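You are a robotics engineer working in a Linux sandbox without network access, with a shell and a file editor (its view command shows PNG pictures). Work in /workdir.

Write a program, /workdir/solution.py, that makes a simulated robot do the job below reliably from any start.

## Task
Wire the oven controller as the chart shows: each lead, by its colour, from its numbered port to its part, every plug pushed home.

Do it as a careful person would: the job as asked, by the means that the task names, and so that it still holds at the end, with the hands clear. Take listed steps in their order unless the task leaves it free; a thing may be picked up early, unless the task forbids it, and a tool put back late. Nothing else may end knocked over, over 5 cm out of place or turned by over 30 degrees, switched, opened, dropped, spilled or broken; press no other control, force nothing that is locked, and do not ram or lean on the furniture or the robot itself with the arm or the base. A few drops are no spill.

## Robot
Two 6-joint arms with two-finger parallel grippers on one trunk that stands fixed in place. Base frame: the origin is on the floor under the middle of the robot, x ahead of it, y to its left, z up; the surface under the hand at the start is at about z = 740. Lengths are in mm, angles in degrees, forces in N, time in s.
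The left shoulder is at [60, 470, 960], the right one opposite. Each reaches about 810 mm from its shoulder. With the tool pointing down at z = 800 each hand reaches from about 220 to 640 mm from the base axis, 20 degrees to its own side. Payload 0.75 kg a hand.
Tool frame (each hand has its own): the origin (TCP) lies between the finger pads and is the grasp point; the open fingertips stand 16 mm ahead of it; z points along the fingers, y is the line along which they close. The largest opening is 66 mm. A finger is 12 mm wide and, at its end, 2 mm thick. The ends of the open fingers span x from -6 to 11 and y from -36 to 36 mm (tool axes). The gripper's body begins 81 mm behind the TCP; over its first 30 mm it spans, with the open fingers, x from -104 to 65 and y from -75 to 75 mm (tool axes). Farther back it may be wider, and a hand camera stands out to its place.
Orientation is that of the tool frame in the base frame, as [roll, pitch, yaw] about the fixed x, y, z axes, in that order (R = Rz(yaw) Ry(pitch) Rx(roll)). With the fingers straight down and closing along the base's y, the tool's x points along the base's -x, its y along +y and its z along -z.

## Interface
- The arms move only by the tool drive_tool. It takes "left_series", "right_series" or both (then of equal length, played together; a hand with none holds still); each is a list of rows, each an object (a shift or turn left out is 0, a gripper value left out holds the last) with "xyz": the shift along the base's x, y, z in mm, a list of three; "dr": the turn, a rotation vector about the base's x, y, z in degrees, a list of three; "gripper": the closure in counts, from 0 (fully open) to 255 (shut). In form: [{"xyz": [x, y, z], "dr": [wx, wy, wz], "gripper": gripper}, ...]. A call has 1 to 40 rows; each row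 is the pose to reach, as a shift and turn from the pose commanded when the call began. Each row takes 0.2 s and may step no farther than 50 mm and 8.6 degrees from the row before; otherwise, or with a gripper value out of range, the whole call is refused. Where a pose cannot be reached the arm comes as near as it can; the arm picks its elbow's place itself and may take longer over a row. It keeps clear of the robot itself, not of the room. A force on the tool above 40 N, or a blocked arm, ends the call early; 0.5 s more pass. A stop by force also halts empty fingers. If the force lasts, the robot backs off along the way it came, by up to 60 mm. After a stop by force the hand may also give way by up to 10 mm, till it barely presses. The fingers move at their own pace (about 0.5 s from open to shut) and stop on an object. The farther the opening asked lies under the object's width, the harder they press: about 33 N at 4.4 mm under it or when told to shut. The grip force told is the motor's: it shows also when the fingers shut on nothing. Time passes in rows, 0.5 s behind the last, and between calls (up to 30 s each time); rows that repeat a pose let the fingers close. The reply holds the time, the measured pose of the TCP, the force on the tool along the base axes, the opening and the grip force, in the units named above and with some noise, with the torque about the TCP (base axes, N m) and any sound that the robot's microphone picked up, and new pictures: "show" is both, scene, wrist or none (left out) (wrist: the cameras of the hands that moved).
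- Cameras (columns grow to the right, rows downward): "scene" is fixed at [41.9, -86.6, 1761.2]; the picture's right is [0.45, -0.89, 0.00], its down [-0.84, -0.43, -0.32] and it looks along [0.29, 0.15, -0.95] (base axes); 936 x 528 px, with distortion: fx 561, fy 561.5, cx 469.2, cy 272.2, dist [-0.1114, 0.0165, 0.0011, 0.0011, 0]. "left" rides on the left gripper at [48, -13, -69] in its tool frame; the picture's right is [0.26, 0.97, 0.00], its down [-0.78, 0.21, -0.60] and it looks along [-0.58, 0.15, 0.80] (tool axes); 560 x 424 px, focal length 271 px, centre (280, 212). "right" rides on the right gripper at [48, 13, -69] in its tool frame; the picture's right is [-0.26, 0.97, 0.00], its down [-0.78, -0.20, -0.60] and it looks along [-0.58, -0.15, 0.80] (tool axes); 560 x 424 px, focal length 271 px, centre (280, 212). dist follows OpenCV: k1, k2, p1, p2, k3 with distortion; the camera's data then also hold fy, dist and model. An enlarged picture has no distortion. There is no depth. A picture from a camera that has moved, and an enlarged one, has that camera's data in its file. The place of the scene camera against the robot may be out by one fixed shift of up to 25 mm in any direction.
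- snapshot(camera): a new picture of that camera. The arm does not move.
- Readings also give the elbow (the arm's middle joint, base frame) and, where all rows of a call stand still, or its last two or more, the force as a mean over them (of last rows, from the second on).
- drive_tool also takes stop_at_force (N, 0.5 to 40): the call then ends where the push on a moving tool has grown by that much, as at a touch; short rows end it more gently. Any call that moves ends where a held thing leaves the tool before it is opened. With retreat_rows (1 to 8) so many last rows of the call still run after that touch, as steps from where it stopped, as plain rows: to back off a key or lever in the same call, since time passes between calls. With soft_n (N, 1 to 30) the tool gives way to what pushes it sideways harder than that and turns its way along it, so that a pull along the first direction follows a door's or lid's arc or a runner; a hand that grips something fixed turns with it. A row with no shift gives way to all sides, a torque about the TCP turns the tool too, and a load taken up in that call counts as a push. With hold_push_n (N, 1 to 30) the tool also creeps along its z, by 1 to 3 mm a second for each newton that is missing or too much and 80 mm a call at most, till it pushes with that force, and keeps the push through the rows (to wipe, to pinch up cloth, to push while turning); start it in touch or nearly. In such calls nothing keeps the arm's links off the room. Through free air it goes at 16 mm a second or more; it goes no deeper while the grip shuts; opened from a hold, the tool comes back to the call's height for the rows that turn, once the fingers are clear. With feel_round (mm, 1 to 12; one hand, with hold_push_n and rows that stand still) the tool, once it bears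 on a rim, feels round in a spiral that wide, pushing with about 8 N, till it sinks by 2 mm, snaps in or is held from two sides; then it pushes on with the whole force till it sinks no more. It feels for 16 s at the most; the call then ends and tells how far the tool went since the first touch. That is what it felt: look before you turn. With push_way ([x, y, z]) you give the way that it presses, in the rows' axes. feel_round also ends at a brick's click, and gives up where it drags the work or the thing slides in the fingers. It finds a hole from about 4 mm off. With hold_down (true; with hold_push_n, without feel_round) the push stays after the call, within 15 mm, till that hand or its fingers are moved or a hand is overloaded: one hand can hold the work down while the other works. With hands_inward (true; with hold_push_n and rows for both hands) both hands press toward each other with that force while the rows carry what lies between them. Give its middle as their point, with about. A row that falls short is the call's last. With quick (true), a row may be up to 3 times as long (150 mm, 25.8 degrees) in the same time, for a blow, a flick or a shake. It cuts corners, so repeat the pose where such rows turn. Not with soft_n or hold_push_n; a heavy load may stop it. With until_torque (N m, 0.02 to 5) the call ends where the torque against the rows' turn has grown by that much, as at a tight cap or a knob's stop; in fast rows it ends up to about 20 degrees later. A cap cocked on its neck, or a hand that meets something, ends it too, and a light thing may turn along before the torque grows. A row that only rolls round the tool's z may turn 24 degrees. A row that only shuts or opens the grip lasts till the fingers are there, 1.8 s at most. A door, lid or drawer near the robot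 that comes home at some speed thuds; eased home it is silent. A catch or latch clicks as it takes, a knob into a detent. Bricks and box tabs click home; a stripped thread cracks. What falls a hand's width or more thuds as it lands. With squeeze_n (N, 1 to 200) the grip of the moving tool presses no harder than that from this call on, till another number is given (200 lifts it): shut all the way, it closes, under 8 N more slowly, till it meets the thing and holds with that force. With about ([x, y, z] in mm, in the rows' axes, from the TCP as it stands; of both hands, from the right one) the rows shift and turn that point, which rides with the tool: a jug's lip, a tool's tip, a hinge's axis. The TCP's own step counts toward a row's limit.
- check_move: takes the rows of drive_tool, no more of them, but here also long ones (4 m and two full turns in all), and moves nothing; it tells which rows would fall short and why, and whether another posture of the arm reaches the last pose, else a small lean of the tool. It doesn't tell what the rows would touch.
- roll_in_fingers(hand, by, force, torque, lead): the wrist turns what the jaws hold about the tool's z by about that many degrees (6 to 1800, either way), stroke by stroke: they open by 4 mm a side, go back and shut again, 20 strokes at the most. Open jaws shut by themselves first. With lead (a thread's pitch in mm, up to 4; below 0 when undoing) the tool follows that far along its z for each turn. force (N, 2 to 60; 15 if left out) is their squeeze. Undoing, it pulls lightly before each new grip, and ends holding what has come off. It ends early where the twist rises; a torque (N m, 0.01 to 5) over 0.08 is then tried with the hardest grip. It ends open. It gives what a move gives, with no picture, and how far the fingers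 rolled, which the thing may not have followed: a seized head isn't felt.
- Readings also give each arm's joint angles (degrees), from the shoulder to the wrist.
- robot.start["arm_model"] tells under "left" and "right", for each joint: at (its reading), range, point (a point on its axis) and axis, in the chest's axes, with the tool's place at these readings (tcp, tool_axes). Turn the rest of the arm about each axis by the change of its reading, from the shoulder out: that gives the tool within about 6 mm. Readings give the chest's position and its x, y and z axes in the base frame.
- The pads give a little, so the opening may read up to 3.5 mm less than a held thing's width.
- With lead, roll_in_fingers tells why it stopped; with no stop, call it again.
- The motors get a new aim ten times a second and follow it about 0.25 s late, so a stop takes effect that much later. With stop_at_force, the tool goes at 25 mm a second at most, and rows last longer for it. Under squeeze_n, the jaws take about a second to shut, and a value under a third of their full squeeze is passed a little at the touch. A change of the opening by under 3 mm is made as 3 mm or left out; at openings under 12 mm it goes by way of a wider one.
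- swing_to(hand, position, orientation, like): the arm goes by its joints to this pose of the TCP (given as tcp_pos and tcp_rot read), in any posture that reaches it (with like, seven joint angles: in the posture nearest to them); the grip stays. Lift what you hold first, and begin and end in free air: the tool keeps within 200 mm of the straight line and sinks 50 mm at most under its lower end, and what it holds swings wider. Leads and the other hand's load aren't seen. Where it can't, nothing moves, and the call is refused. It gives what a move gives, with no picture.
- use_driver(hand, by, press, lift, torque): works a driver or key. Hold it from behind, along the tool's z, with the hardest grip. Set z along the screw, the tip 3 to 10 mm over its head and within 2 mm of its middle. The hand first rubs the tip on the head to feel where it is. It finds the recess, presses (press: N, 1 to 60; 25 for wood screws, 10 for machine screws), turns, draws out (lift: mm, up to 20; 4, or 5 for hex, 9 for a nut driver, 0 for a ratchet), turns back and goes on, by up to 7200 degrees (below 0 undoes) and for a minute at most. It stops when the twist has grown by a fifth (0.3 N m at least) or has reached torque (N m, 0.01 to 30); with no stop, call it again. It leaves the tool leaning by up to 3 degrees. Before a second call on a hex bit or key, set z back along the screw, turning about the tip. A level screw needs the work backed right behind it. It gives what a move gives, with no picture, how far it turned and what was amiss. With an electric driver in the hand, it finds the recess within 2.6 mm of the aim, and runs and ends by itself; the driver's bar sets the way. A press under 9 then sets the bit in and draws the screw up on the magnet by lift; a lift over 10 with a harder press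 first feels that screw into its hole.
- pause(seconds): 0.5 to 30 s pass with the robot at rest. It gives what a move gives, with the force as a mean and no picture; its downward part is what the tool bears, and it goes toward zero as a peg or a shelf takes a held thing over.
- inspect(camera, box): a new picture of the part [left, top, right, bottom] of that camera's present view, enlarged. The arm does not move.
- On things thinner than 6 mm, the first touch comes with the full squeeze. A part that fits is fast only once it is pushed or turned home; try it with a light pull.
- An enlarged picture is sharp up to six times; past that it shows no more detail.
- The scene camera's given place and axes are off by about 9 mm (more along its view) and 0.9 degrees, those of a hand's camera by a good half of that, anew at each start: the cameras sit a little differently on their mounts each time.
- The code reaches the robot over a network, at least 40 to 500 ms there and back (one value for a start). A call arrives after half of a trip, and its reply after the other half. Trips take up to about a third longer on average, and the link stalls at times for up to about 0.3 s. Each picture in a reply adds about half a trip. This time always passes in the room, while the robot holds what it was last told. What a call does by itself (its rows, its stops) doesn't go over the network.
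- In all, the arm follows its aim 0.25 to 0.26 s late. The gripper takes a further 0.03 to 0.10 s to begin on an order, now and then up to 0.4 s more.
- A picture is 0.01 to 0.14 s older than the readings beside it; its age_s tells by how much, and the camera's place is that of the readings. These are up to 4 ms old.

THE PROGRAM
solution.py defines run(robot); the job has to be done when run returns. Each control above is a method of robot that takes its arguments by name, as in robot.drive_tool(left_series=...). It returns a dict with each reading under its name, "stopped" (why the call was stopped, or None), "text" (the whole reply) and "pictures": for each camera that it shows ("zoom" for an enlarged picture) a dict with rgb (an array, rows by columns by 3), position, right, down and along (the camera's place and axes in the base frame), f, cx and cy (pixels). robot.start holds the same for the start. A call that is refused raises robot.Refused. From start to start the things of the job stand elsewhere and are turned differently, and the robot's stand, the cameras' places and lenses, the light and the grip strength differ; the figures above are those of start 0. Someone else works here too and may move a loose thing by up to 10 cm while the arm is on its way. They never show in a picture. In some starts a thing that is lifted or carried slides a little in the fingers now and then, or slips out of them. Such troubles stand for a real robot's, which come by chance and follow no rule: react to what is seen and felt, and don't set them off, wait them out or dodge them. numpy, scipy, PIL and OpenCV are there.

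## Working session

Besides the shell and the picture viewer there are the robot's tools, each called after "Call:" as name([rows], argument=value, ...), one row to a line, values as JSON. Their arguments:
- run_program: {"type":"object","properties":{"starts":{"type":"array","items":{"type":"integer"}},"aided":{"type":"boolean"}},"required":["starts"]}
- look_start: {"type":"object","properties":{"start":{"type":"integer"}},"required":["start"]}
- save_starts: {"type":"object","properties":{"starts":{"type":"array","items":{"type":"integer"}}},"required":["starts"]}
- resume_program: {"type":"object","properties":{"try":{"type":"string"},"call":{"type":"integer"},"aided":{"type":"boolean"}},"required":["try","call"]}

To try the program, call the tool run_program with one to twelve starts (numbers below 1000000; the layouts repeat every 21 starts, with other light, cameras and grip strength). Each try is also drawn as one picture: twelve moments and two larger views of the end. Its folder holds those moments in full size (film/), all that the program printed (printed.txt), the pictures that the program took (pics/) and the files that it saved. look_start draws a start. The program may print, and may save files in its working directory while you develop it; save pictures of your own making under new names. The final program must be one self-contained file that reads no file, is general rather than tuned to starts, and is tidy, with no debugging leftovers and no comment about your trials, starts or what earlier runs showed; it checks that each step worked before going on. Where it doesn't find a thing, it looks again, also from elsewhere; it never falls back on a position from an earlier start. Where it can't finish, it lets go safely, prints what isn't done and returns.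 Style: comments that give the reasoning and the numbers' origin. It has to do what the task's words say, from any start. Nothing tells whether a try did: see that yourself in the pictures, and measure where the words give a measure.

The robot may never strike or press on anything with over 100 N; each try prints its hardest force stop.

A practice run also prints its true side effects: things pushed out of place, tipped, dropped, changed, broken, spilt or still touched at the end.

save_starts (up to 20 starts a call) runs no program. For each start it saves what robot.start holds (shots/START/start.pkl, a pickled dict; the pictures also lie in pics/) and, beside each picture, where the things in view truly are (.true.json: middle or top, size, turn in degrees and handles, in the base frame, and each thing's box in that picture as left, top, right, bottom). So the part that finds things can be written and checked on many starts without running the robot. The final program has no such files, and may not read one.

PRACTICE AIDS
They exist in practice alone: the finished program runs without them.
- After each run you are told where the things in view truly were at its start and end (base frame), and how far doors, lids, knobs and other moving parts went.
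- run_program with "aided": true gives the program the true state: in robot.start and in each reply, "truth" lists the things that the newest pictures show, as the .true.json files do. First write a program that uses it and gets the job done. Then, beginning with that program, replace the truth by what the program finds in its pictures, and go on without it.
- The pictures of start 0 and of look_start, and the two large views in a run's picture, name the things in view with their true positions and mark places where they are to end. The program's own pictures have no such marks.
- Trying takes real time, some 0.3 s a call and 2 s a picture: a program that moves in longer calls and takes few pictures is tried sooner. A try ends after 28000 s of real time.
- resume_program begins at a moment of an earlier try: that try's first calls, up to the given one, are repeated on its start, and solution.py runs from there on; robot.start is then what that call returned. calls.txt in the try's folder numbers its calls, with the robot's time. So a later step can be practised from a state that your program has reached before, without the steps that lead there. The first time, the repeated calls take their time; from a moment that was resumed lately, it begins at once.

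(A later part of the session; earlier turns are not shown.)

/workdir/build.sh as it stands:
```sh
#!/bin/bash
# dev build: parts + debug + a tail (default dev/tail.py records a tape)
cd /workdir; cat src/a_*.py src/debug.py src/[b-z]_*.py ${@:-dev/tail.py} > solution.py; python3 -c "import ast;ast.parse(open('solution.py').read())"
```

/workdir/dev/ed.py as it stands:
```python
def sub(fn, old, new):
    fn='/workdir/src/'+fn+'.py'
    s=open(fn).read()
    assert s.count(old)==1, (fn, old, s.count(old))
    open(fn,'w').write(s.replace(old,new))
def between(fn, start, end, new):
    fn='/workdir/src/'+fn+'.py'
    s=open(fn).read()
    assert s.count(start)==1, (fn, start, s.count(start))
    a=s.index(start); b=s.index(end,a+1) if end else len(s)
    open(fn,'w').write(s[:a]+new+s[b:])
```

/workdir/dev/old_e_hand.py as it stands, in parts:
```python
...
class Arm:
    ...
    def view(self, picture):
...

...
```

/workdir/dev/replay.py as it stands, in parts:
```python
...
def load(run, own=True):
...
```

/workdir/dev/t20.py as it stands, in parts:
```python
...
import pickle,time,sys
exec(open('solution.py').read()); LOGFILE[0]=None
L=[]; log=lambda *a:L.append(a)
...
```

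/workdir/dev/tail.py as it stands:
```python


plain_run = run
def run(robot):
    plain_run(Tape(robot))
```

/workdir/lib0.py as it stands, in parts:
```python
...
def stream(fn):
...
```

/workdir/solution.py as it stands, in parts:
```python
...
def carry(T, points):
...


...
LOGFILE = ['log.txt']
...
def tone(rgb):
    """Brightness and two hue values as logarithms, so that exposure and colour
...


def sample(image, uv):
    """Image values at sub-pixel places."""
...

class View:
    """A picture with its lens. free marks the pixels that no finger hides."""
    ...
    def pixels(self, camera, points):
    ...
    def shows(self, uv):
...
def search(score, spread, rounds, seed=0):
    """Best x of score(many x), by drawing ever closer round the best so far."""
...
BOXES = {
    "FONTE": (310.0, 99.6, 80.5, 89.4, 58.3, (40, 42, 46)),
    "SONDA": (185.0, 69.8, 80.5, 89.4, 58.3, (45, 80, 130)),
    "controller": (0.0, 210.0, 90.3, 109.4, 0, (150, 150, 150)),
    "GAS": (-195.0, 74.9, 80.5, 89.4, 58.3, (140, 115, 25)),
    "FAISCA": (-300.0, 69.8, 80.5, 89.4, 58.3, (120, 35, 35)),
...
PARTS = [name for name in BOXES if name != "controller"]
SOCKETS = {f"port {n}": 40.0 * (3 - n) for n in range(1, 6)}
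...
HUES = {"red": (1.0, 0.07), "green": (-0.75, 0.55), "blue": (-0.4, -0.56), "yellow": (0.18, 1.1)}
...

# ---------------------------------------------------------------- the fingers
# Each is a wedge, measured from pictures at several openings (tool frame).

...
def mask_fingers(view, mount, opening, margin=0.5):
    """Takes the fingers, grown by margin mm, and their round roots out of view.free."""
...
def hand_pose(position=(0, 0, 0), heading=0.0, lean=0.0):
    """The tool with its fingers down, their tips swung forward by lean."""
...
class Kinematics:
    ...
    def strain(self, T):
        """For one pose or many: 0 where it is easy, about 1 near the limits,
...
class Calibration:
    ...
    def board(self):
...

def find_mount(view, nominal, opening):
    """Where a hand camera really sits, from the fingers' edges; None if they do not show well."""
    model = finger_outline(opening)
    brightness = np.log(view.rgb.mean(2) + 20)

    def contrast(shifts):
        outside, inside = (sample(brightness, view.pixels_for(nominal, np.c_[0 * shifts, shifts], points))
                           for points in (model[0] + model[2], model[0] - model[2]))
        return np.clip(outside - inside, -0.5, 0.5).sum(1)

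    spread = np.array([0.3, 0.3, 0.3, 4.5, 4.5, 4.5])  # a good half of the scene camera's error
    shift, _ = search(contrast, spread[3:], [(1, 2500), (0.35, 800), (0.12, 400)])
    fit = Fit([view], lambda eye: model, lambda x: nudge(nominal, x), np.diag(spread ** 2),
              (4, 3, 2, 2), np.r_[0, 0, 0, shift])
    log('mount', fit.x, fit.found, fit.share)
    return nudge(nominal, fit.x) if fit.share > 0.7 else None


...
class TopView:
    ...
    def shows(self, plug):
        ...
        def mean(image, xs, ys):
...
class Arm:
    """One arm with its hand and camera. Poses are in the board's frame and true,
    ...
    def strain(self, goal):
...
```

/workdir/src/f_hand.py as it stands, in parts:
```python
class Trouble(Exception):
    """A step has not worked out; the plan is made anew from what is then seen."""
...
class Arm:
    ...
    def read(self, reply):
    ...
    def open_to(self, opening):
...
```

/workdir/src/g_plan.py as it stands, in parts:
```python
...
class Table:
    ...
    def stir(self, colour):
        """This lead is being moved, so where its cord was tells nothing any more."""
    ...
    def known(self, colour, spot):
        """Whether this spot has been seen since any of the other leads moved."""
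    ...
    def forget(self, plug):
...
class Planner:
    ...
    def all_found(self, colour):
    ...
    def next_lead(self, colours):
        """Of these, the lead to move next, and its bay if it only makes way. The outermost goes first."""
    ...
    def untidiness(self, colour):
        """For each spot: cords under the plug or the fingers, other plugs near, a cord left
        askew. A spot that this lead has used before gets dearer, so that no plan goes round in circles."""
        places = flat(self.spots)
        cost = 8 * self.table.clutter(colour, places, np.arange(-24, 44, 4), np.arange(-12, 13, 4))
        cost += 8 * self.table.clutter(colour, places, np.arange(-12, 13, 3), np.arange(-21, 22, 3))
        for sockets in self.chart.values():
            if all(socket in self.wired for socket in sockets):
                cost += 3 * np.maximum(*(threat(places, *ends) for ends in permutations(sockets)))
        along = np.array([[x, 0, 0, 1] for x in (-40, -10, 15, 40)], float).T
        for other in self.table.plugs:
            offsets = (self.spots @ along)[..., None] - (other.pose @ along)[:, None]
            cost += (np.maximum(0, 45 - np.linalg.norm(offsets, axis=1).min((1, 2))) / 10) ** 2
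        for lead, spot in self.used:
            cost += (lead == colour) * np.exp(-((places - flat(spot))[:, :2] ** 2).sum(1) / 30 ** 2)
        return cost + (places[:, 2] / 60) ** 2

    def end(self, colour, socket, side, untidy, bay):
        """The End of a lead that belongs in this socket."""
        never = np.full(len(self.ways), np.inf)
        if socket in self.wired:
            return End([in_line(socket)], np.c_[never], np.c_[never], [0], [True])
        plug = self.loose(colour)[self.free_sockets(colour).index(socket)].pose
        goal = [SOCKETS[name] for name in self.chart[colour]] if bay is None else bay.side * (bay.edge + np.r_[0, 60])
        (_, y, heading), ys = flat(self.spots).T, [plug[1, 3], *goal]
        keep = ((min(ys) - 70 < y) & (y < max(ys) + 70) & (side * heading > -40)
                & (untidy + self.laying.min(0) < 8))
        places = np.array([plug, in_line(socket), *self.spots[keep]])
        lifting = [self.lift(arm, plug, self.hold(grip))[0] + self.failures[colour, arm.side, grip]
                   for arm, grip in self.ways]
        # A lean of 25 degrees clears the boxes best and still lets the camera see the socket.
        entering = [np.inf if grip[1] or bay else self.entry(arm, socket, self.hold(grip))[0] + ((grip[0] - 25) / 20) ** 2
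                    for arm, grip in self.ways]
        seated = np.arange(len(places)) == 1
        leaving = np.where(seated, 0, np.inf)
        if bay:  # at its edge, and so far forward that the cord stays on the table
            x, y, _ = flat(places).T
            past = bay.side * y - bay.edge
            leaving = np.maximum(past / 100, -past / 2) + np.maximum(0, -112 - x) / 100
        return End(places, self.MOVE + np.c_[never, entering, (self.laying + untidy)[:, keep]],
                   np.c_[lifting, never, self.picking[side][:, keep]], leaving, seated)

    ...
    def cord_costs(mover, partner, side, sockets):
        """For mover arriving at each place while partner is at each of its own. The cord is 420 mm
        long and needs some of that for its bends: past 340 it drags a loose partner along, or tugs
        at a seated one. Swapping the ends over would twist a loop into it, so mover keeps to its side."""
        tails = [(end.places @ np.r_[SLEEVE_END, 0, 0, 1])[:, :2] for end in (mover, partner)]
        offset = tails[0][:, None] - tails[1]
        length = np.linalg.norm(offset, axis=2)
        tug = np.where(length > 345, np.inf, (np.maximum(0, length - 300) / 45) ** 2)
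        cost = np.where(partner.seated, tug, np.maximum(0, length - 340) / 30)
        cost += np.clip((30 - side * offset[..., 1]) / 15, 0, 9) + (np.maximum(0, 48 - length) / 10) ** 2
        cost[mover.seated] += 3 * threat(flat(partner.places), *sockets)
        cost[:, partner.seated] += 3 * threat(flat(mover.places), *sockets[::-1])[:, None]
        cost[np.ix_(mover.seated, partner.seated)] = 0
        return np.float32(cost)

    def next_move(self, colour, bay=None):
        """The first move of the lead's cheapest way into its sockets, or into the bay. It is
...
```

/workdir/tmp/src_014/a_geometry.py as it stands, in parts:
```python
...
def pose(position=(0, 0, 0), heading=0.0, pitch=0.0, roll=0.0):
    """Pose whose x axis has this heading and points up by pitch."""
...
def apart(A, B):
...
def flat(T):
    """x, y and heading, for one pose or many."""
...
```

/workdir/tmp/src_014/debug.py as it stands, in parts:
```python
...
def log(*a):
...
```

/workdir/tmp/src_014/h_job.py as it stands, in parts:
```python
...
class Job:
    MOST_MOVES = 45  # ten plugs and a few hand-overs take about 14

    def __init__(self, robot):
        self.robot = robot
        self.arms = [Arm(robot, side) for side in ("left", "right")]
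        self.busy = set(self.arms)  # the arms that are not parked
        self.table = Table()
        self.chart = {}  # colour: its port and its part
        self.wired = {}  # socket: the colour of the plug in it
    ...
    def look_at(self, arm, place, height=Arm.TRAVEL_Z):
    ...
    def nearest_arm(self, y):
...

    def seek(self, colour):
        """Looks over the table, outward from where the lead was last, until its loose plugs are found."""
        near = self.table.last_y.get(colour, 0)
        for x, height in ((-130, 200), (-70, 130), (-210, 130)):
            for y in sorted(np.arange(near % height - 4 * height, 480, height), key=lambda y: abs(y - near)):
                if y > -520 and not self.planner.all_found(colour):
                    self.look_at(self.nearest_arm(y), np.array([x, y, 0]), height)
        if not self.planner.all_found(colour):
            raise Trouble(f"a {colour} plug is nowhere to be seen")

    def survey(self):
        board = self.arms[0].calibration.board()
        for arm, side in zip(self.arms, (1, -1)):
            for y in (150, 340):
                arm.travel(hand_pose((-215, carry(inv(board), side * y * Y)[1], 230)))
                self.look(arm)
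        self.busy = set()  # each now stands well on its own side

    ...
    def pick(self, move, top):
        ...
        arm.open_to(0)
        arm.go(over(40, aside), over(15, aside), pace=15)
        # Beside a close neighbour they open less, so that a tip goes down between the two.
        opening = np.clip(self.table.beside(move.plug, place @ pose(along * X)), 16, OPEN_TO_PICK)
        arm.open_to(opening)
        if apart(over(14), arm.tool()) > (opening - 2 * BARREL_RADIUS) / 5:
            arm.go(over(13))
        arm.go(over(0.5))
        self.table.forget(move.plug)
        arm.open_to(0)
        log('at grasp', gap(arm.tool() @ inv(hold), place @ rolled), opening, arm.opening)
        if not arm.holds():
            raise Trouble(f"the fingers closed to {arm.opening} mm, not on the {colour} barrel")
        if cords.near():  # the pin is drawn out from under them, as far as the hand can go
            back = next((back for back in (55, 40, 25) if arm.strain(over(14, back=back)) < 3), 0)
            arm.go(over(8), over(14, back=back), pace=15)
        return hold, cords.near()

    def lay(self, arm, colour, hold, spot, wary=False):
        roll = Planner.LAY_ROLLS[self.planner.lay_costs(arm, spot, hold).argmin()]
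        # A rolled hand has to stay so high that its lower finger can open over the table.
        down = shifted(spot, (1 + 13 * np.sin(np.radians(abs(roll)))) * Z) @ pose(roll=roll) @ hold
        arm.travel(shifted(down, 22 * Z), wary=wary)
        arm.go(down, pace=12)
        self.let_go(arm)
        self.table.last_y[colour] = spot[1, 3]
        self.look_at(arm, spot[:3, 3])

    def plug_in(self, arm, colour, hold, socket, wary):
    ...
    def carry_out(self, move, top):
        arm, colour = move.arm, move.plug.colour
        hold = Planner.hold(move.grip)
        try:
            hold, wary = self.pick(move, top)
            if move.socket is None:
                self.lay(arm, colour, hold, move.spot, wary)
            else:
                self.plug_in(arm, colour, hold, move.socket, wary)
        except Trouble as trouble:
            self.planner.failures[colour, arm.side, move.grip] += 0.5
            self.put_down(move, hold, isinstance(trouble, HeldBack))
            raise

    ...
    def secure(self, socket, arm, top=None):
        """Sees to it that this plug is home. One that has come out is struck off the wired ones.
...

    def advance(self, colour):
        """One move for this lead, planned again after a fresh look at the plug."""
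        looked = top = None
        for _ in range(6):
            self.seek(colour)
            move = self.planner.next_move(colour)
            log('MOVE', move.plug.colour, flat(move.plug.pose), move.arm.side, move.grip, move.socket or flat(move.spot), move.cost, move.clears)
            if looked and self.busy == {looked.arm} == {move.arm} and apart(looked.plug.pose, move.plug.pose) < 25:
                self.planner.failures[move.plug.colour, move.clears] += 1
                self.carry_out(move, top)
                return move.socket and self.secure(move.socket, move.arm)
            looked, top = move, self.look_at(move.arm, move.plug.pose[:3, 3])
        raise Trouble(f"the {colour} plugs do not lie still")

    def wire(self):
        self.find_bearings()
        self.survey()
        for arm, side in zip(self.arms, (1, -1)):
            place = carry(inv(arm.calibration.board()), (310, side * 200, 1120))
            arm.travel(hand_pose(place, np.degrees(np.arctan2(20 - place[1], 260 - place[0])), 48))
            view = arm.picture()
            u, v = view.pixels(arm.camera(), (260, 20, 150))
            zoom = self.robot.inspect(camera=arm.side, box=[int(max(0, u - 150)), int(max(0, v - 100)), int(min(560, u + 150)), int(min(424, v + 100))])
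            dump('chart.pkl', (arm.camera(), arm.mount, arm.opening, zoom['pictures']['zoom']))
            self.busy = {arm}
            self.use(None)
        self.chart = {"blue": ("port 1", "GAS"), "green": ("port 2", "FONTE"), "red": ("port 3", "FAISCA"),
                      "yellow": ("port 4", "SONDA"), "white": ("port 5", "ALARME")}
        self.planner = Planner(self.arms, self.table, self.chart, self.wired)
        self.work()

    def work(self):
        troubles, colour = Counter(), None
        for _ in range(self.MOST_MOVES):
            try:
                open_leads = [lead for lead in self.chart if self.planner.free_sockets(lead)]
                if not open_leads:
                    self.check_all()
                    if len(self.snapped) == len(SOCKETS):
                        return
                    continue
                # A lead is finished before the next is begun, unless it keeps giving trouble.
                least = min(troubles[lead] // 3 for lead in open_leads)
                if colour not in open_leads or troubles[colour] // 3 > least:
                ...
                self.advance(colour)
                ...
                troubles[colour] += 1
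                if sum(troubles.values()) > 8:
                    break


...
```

```bash
cd /workdir && cat > /tmp/e.py <<'E'
exec(open('dev/ed.py').read())
sub('g_plan','''        cost += np.clip((30 - side * offset[..., 1]) / 15, 0, 9) + (np.maximum(0, 48 - length) / 10) ** 2
''','''        cost += np.clip((45 - side * offset[..., 1]) / 15, 0, 3.5) ** 2
''')
sub('g_plan','np.maximum(0, -112 - x) / 100','np.maximum(0, max(self.XS) - x) / 50')
sub('g_plan','''        return cost + (places[:, 2] / 60) ** 2
''','''        return cost + (places[:, 2] / 60) ** 2 + (np.maximum(0, -195 - places[:, 0]) / 50) ** 2
''')
sub('g_plan','''cords under the plug or the fingers, other plugs near, a cord left
        askew. A spot that this lead has used before gets dearer, so that no plan goes round in circles."""''','''cords under the plug or the fingers, other plugs near, a cord left askew or hanging
        off the table. A spot that this lead has used before gets dearer, so that no plan goes round in circles."""''')
sub('h_job','MOST_MOVES = 45  # ten plugs and a few hand-overs take about 14','MOST_MOVES = 70  # making way, walking and plugging in take about 25')
between('h_job','    def seek(','    def survey','''    def seek(self, colour):
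        """Looks over the table, outward from where the lead was last, until its loose plugs are found."""
        near = self.table.last_y.get(colour, 0)
        for x, height in ((-140, 200), (-70, 130), (-220, 130)):
            for y in sorted(np.arange(near % height - 5 * height, 580, height), key=lambda y: abs(y - near)):
                if y > -650 and not self.planner.all_found(colour):
                    self.look_at(self.nearest_arm(y), np.array([x, y, 0]), height)
        if not self.planner.all_found(colour):
            raise Trouble(f"a {colour} plug is nowhere to be seen")

''')
sub('h_job','''        self.table.forget(move.plug)
        arm.open_to(0)
''','''        self.table.forget(move.plug)
        self.table.stir(colour)
        arm.open_to(0)
''')
sub('h_job','''        self.table.last_y[colour] = spot[1, 3]
''','''        self.table.last_y[colour] = spot[1, 3]
        self.planner.used.append((colour, spot))
''')
between('h_job','    def advance(','    def wire(','''    def advance(self, colour, bay):
        """One move of this lead, planned again after fresh looks at where it ends and begins."""
        looked = top = None
        for looks in range(9):
            self.seek(colour)
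            move = self.planner.next_move(colour, bay)
            log('MOVE', move.plug.colour, flat(move.plug.pose), move.arm.side, move.grip, move.socket or flat(move.spot), move.cost, bay and tuple(map(round, bay)))
            if move.spot is not None and looks < 3 and not self.table.known(colour, move.spot):
                looked = None
                self.look_at(move.arm, move.spot[:3, 3], 200)
            elif looked and self.busy == {looked.arm} == {move.arm} and apart(looked.plug.pose, move.plug.pose) < 25:
                self.carry_out(move, top)
                return move.socket and self.secure(move.socket, move.arm)
            else:
                looked, top = move, self.look_at(move.arm, move.plug.pose[:3, 3])
        raise Trouble(f"the {colour} plugs do not lie still")

''')
between('h_job','                # A lead is finished before','            except Trouble as trouble:\n                print','''                # A lead that keeps giving trouble waits until the others are done.
                least = min(troubles[lead] // 4 for lead in open_leads)
                hopeful = [lead for lead in open_leads if troubles[lead] // 4 == least]
                for colour in hopeful:
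                    self.seek(colour)
                if all(map(self.planner.all_found, hopeful)):
                    colour, bay = self.planner.next_lead(hopeful)
                    self.advance(colour, bay)
''')
sub('h_job','if sum(troubles.values()) > 8:','if sum(troubles.values()) > 12:')
E
python3 /tmp/e.py; ./build.sh; python3 dev/t20.py 0 1 5 11 13 17 | sed 's/,0)/)/g'
cat > dev/t45.py <<'E'
import sys; sys.path.insert(0,'.'); from lib0 import stream
import cv2,numpy as np,glob
ims=[]
for f in sorted(glob.glob('runs/014_start*/chart.pkl')):
    for cam,mount,op,p in stream(f):
        im=p['rgb'][::-1,::-1,::-1]; print(f,im.shape,round(p['f']),cam[:3,3].round()); ims.append(cv2.resize(im,(390,260),interpolation=cv2.INTER_AREA))
cv2.imwrite('tmp/m.png',np.vstack([np.hstack(ims[k:k+4]) for k in range(0,12,4)]))
E
python3 dev/t45.py
```

```text
0 board [493.  15.]: | *g-335R0>(-112,-516) *g-290R0>(-112,-444) | *r256L0>(-112,372,-25) *r204L20>(-192,348) | *w147L0>(-112,300) *w94L8>(-112,252,25) | *y-222R8>(-112,-324) *y-174R8>(-112,-252) | b-98R25>GAS b-64L30>1 | y-252R8>(-112,12,-25) y-324R30>4 y12L25>SONDA | w252L30>(-112,-108) drag8 w292L30>(-112,-60) w-108R20>ALARME w-60R25>5 | g-444R0>(-212,-180) g-516R0>(-112,-252,-25) g-180R8>(-212,84) g-252R30>2 g84L20>FONTE | r348L0r>(-212,-36) drag20 r353L20>3 r-36R20>FAISCA 25 moves 3 s
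1 board [541. 123.]: | *g-408R8>(-112,-612) *g-358R8>(-112,-564,-25) | *y-237R8>(-112,-492) *y-190R15>(-112,-444,-25) | *w81L8>(-112,156,-25) *w27L8>(-232,132,25) | b-69L25>1 b-120R30>GAS | w132L30>(-212,-156) w156L30>5 w-156R25>ALARME | r218L8>(-232,-84,25) r259L30>3 r-84R25>FAISCA | y-444R8>(-232,-156,25) y-492R0>(-232,-252,-25) y-156L15r>(-152,108,25) y-252L30>4 y108L20>SONDA | g-564R8>(-232,-156,25) drag72 g-543R0>(-232,-228) g-156L15r>(-112,108,25) g-228L30>2 g108L20>FONTE 24 moves 4 s
5 board [495.  23.]: | *g-311R0>(-112,-588,25) *g-266R8>(-112,-540,-25) | *y-219R0>(-112,-468,25) *y-168R15r>(-232,-444,-25) | b-42L30>1 b-94R25>GAS | w114L25>(-212,-132,-25) w164L25>5 w-132R20>ALARME | r227L15>(-212,-36) r279L30>3 r-36R20>FAISCA | y-444R0>(-212,-276) y-468R0>(-192,-372,-25) y-276R0>(-212,-12,-25) y-372R30>4 y-12L20>SONDA | g-540R0>(-212,-300) g-588R0>(-192,-372) g-300R0>(-232,-36) g-372R0>(-212,-108) g-36L15r>(-132,228) g-108L20>2 g228L25>FONTE 24 moves 4 s
11 board [496.  22.]: | *g-369R0r>(-112,-612) *g-320R15>(-112,-564,-25) | *y-236R0>(-112,-492) *y-189R0r>(-112,-444,-25) | *w128L8>(-112,180) *w81L8>(-132,132,25) | b-94R25>GAS b-50L30>1 | w132L25>(-212,-132,-25) w180L30>5 w-132R20>ALARME | r243L15>(-212,-36) r288L30>3 r-36R20>FAISCA | y-444R8>(-212,12,25) drag114 y-380R30>4 y12L20>SONDA | g-564R0>(-212,-300) g-612R0>(-192,-372) g-300R0>(-232,-36) g-372R0>(-212,-108,-25) g-36L0>(-132,228) g-108L20>2 g228L25>FONTE 24 moves 4 s
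13 board [546. 118.]: | *g-360R0>(-112,-612) *g-319R0>(-212,-564,-25) | *y-182R20>(-112,-492) *y-140R25>(-112,-444,-25) | *w106L8>(-112,180,-25) *w55L8>(-112,132,-25) | b-15L25>1 b-61R30>GAS | w132L8>(-212,-132) w180L20>5 w-132R20>ALARME | r291L0>(-192,108) r341L0>(-152,180) r108L8>(-232,-132,25) r180L30>3 r-132R25>FAISCA | y-444R8>(-232,-156,25) y-492R0>(-212,-252,-25) y-156L15r>(-152,108,25) y-252L30>4 y108L20>SONDA | g-564R0r>(-232,-156,25) drag72 g-543R0>(-232,-228) g-156L15r>(-112,108,25) g-228L30>2 g108L20>FONTE 26 moves 5 s
17 board [498.  20.]: | *g-377R8>(-112,-612) *g-331R0>(-112,-564,-25) | *y-207R0r>(-112,-468,25) *y-155R8>(-212,-444) | *w87L8>(-212,132,25) | b-37L25>1 b-77R25>GAS | w132L15>(-212,-132) w136L30>5 w-132R20>ALARME | r219L8>(-212,-36,25) r267L30>3 r-36R20>FAISCA | y-444R0>(-212,-276) y-468R0>(-192,-372,-25) y-276R0>(-212,-12,-25) y-372R30>4 y-12L20>SONDA | g-564R0>(-212,-300) g-612R0>(-192,-372) g-300R0>(-232,-36) g-372R0>(-212,-108,-25) g-36L0r>(-132,228) g-108L25>2 g228L25>FONTE 25 moves 5 s
runs/014_start10/chart.pkl (424, 560, 3) 506 [-307.  129.  378.]
runs/014_start10/chart.pkl (424, 560, 3) 506 [-314. -305.  388.]
runs/014_start2/chart.pkl (424, 560, 3) 506 [-314.  187.  390.]
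runs/014_start2/chart.pkl (424, 560, 3) 506 [-305. -234.  390.]
runs/014_start5/chart.pkl (424, 560, 3) 506 [-268.  187.  385.]
runs/014_start5/chart.pkl (424, 560, 3) 506 [-270. -245.  383.]
runs/014_start6/chart.pkl (424, 560, 3) 506 [-275.  199.  391.]
runs/014_start6/chart.pkl (424, 560, 3) 506 [-256. -247.  382.]
runs/014_start8/chart.pkl (424, 560, 3) 506 [-311.  192.  388.]
runs/014_start8/chart.pkl (424, 560, 3) 506 [-313. -240.  390.]
runs/014_start9/chart.pkl (424, 560, 3) 506 [-309.   69.  384.]
runs/014_start9/chart.pkl (424, 560, 3) 506 [-314. -364.  393.]
```

View /workdir/tmp/m.png

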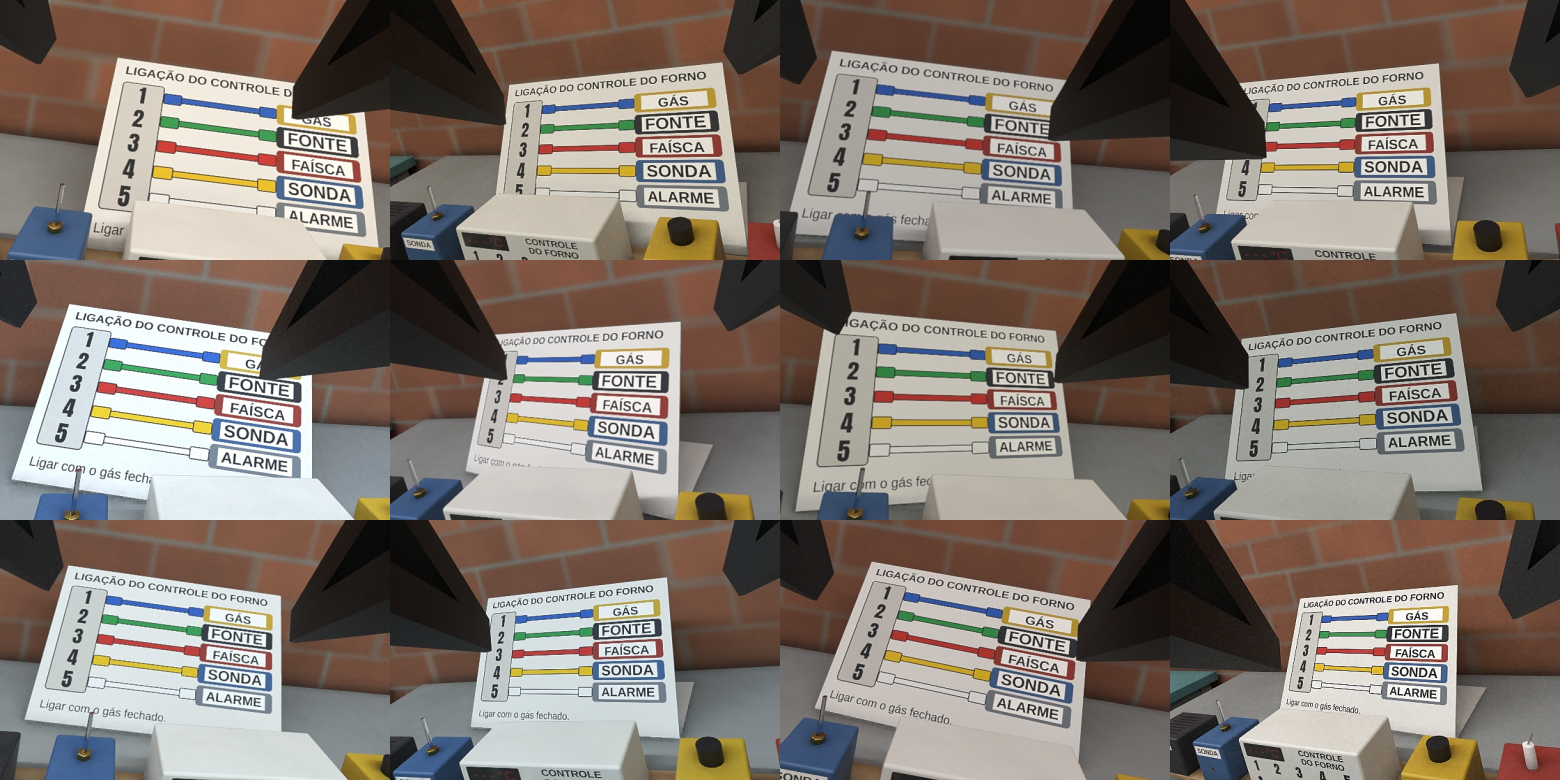

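```bash
cd /workdir && python3 - <<'E'
import json,glob
for n in (2,5,6,8,9,10):
    for f in sorted(glob.glob(f'shots/{n}/pics/*scene*.true.json')+glob.glob(f'shots/{n}/*scene*.true.json')):
        t=json.load(open(f)); t=t if isinstance(t,list) else t.get('things',t)
        print(n,[x for x in t if 'chart' in x['name']])
E
cat > dev/t46.py <<'E'
import sys; sys.path.insert(0,'.'); from lib0 import stream
exec(open('solution.py').read()); LOGFILE[0]=None
from scipy.optimize import least_squares
S=stream('runs/014_start8/chart.pkl')
# corners read off the montage (390x260 tiles, turned): TL TR BL BR
pts=[[(68,566-520),(281,596-520),(25,720-520),None],[(491-390,598-520),(667-390,577-520),(469-390,727-520),None]]
def card(x): return pose((x[0],x[1],0),x[2],-x[3])
def res(x):
    r=[]
    for (cam,_,_,p),ps in zip(S,pts):
        V=View(p)
        for q,(y,z) in zip(ps,((1,1),(-1,1),(1,0),(-1,0))):
            if q: r+=list(V.pixels(cam,carry(card(x),[0,y*x[4]/2,z*x[5]]))-(np.array([560,424])-np.array(q)*[560/390,424/260]))
    return r
o=least_squares(res,[200,0,0,25,420,297]); print(o.x,np.round(o.fun,1))
ims=[]
for cam,_,_,p in S:
    V=View(p); G=np.array([[(0,y,z) for y in range(240,-240,-1)] for z in range(320,-20,-1)],float)
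    im=cv2.resize(np.uint8(sample(V.rgb,V.pixels(cam,carry(card(o.x),G))))[...,::-1],None,fx=1.6,fy=1.6)
    for y in range(-200,201,50): cv2.line(im,(int((240-y)*1.6),0),(int((240-y)*1.6),14),(0,255,255),1); cv2.putText(im,str(y),(int((240-y)*1.6)-10,26),0,.4,(0,255,255))
    for z in range(0,301,50): cv2.line(im,(0,int((320-z)*1.6)),(14,int((320-z)*1.6)),(0,255,255),1); cv2.putText(im,str(z),(14,int((320-z)*1.6)),0,.4,(0,255,255))
    ims.append(im)
cv2.imwrite('tmp/m.png',np.hstack(ims))
E
python3 dev/t46.py
```

```text
2 []
5 []
6 []
8 []
9 []
10 [{'name': 'wiring chart', 'centre': [754.0, 27.0, 873.0], 'size': [420.0, 193.0, 265.0], 'yaw': -89.0, 'tilt': 0, 'foot_top_z': [740.0, 1005.0], 'box': [561, 91, 754, 341]}]
[198.52  74.01  -5.99  29.55 417.75 304.21] [-0.5  1.1  0.6 -0.9  3.7 -1.8  0.7  0.5 -0.5 -0.6 -5.7 -1.3]
```

View /workdir/tmp/m.png

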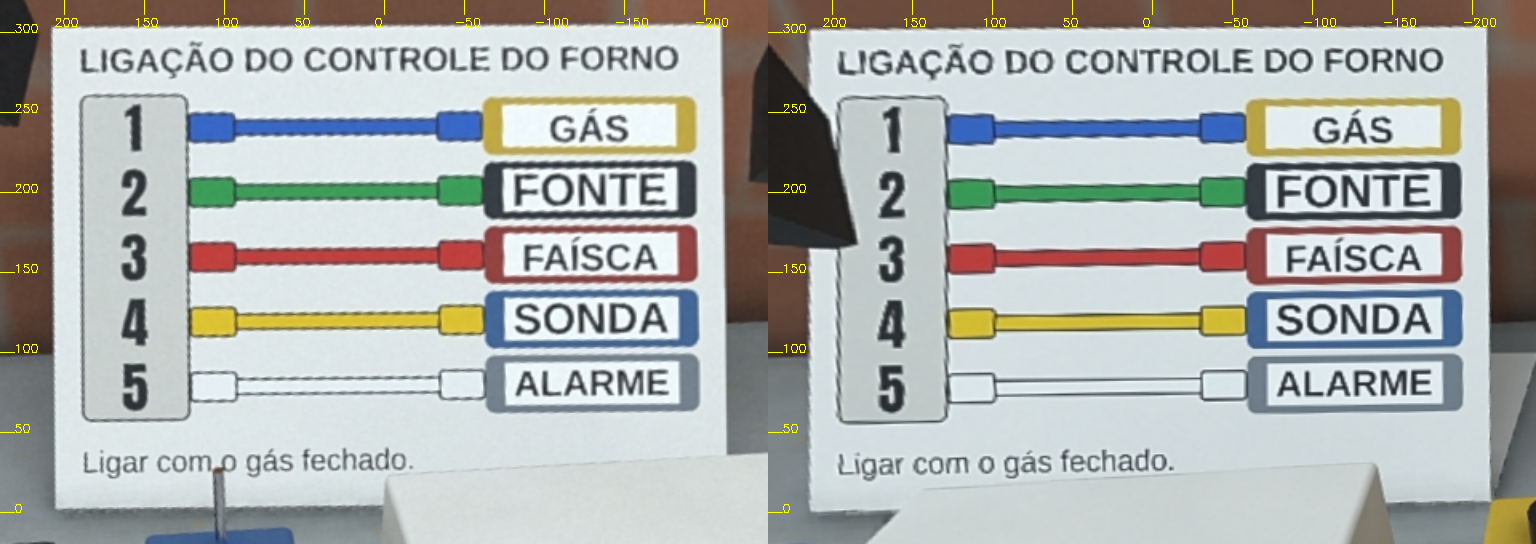

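```bash
cd /workdir && cat > /tmp/e.py <<'E'
exec(open('dev/ed.py').read())
sub('c_models','''# ---------------------------------------------------------------- the fingers
''','''# ---------------------------------------------------------------- the chart
# A card of 420 by 304 mm that leans back by 29.5 degrees behind the board. Places on
# it are y from its middle and z from its foot. Row n has port n's number, two plugs in
# the lead's colour, and the part's name in a frame of the part's colour.

CARD_LEAN = 29.5
ROW_Z = 241 - 40.3 * np.arange(5)
DIGIT_Y, ICON_YS, FRAME_YS = 158, (118, 110, 102, -38, -46, -54), (-65, -68, -187, -190)


def on_card(ys, zs):
    return np.array([(0, y, z) for y in ys for z in zs], float)


# ---------------------------------------------------------------- the fingers
''')
sub('e_seeing','''def find_mount(''','''def read_chart(view, camera):
    """{colour: (port, part)} from a picture of the chart, or None if it does not read clearly."""
    def pixels(places, points):
        cards = np.array([pose((200 + x, 20 + y, z), heading, -CARD_LEAN) for x, y, z, heading in places])
        return np.clip(view.pixels(camera, points @ cards[:, :3, :3].mT + cards[:, None, :3, 3]), -9, 9999)

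    # The weakest of red, green and blue tells any ink, yellow too, from paper.
    weakest = np.log(cv2.GaussianBlur(view.rgb, (0, 0), 1).min(2) + 12)
    ink = np.float32(np.clip(3 * (np.percentile(weakest, 95) - weakest) - 0.7, 0, 1))
    paper = np.vstack([on_card(range(-50, 121, 20), np.r_[ROW_Z - 20, 262]), on_card((-202, 202), range(70, 300, 20)),
                       on_card(range(-180, 181, 20), (297,))])
    inked = np.vstack([on_card(ICON_YS + FRAME_YS, np.r_[ROW_Z - 6, ROW_Z + 6]), on_card((DIGIT_Y,), ROW_Z)])

    def contrast(places):
        return sample(ink, pixels(places, inked)).mean(1) - sample(ink, pixels(places, paper)).mean(1)

    place, score = search(contrast, np.array([20, 70, 5, 9.0]), [(1, 6000), (0.3, 2000), (0.1, 1000), (0.03, 400)])

    def tone_at(ys, zs):
        uv = pixels([place], on_card(ys, zs))[0]
        return np.median(tone(sample(view.rgb, uv)[view.shows(uv)]), axis=0) if view.shows(uv).sum() >= 4 else np.zeros(3)

    # Against the paper, a frame is as dark as its box would be against grey 170.
    frames = {part: tone(BOXES[part][5]) - tone([170] * 3) for part in PARTS}
    hues, chart = {**HUES, "white": (0, 0)}, {}
    for row, z in enumerate(ROW_Z):
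        white = tone_at(range(-20, 81, 20), (z + 20,))
        lead, rim = (tone_at(ys, (z - 5, z, z + 5)) - white for ys in (ICON_YS, FRAME_YS))
        colour = min(hues, key=lambda name: np.linalg.norm(lead[1:] - hues[name]))
        chart[colour] = f"port {row + 1}", min(frames, key=lambda name: np.linalg.norm(rim - frames[name]))
        log('row', lead, rim, chart[colour], np.linalg.norm(lead[1:] - hues[colour]), np.linalg.norm(rim - frames[chart[colour][1]]))
    log('chart', place, score)
    every_socket_once = sorted(sum(chart.values(), ())) == sorted(SOCKETS)
    return chart if every_socket_once and score > 0.55 else None


def find_mount(''')
E
python3 /tmp/e.py; ./build.sh; cat > dev/t47.py <<'E'
import sys,glob; sys.path.insert(0,'.'); from lib0 import stream
exec(open('solution.py').read()); LOGFILE[0]=None
L=[]; log=lambda *a:L.append(a)
print(np.__version__)
for f in sorted(glob.glob('runs/014_start*/chart.pkl')):
    for cam,mount,op,p in stream(f):
        L.clear(); t=time.time(); V=View(p); mask_fingers(V,mount,op); c=read_chart(V,cam)
        print(f[5:16],c and ''.join(k[0]+v[0][-1]+v[1][:2]+' ' for k,v in c.items()),L[-1][1],round(L[-1][2],2),np.array([l[4] for l in L[:5]]),np.array([l[5] for l in L[:5]]),round(time.time()-t,1))
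class R:
    start=pickle.load(open('shots/0/start.pkl','rb'))
arm=Arm(R,'left')
for z in (1120,1150,1180):
  for x,y in ((310,200),(360,200),(310,120),(400,250)):
    print(z,x,y,[round(float(arm.kinematics.strain(hand_pose((x,y,z),np.degrees(np.arctan2(70-y,780-x)),lean))),1) for lean in (45,50,55,60)])
E
python3 dev/t47.py
```

```text
2.3.5
014_start10 b1GA g2FO r3FA y4SO w5AL  [-75.47 -64.05  -5.2   -1.22] 0.79 [0.08 0.08 0.04 0.15 0.02] [0.39 0.01 0.3  0.19 0.05] 0.3
014_start10 b1GA g2FO r3FA y4SO w5AL  [-64.66 -56.74  -8.96  -1.18] 0.72 [0.06 0.1  0.08 0.06 0.01] [0.39 0.03 0.31 0.21 0.05] 0.3
014_start2/ b1GA g2FO r3FA y4SO w5AL  [-60.35  50.57   0.55  -0.23] 0.83 [0.09 0.07 0.04 0.13 0.02] [0.39 0.01 0.31 0.19 0.05] 0.3
014_start2/ b1GA g2FO r3FA y4SO w5AL  [-62.51  65.48   2.65  -1.78] 0.83 [0.09 0.07 0.04 0.14 0.02] [0.4  0.01 0.31 0.19 0.05] 0.3
014_start5/ b1GA g2FO r3FA y4SO w5AL  [-36.24  42.83   1.82 -10.86] 0.86 [0.13 0.1  0.08 0.05 0.03] [0.47 0.05 0.34 0.15 0.  ] 0.3
014_start5/ b1GA g2FO r3FA y4SO w5AL  [-48.07  49.19   1.87 -13.11] 0.84 [0.1  0.08 0.04 0.1  0.01] [0.41 0.01 0.31 0.18 0.04] 0.3
014_start6/ b1GA g2FO r3FA y4SO w5AL  [-30.79  26.8   -2.16   7.19] 0.86 [0.1  0.08 0.04 0.13 0.02] [0.39 0.03 0.32 0.2  0.05] 0.3
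014_start6/ b1GA g2FO r3FA y4SO w5AL  [-30.6   30.1   -0.13   7.08] 0.87 [0.11 0.07 0.04 0.12 0.02] [0.4  0.03 0.3  0.19 0.05] 0.3
014_start8/ b1GA g2FO r3FA y4SO w5AL  [ 3.78 46.5  -0.01 -4.64] 0.89 [0.09 0.08 0.04 0.08 0.01] [0.45 0.03 0.34 0.18 0.05] 0.3
014_start8/ b1GA g2FO r3FA y4SO w5AL  [-10.14  53.93   2.37  -7.28] 0.86 [0.1  0.09 0.04 0.09 0.01] [0.46 0.04 0.34 0.17 0.05] 0.3
014_start9/ b1GA g2FO r3FA y4SO w5AL  [ 5.6  25.24 -0.6  -3.77] 0.86 [0.09 0.07 0.04 0.14 0.02] [0.39 0.01 0.31 0.2  0.05] 0.3
014_start9/ b1GA g2FO r3FA y4SO w5AL  [12.81 33.98 -7.83 -4.27] 0.91 [0.09 0.06 0.04 0.1  0.02] [0.39 0.03 0.3  0.19 0.04] 0.3
1120 310 200 [0.0, 0.0, 0.0, 0.0]
1120 360 200 [0.0, 0.0, 0.0, 0.0]
1120 310 120 [0.0, 0.0, 0.0, 0.0]
1120 400 250 [0.0, 0.0, 0.0, 0.0]
1150 310 200 [0.0, 0.0, 0.0, 0.0]
1150 360 200 [0.0, 0.0, 0.0, 0.0]
1150 310 120 [0.0, 0.0, 0.0, 0.0]
1150 400 250 [0.0, 0.0, 0.0, 0.0]
1180 310 200 [0.0, 0.0, 0.0, 0.0]
1180 360 200 [0.0, 0.0, 0.0, 0.0]
1180 310 120 [0.0, 0.0, 0.0, 0.0]
1180 400 250 [0.0, 0.0, 0.0, 0.0]
```

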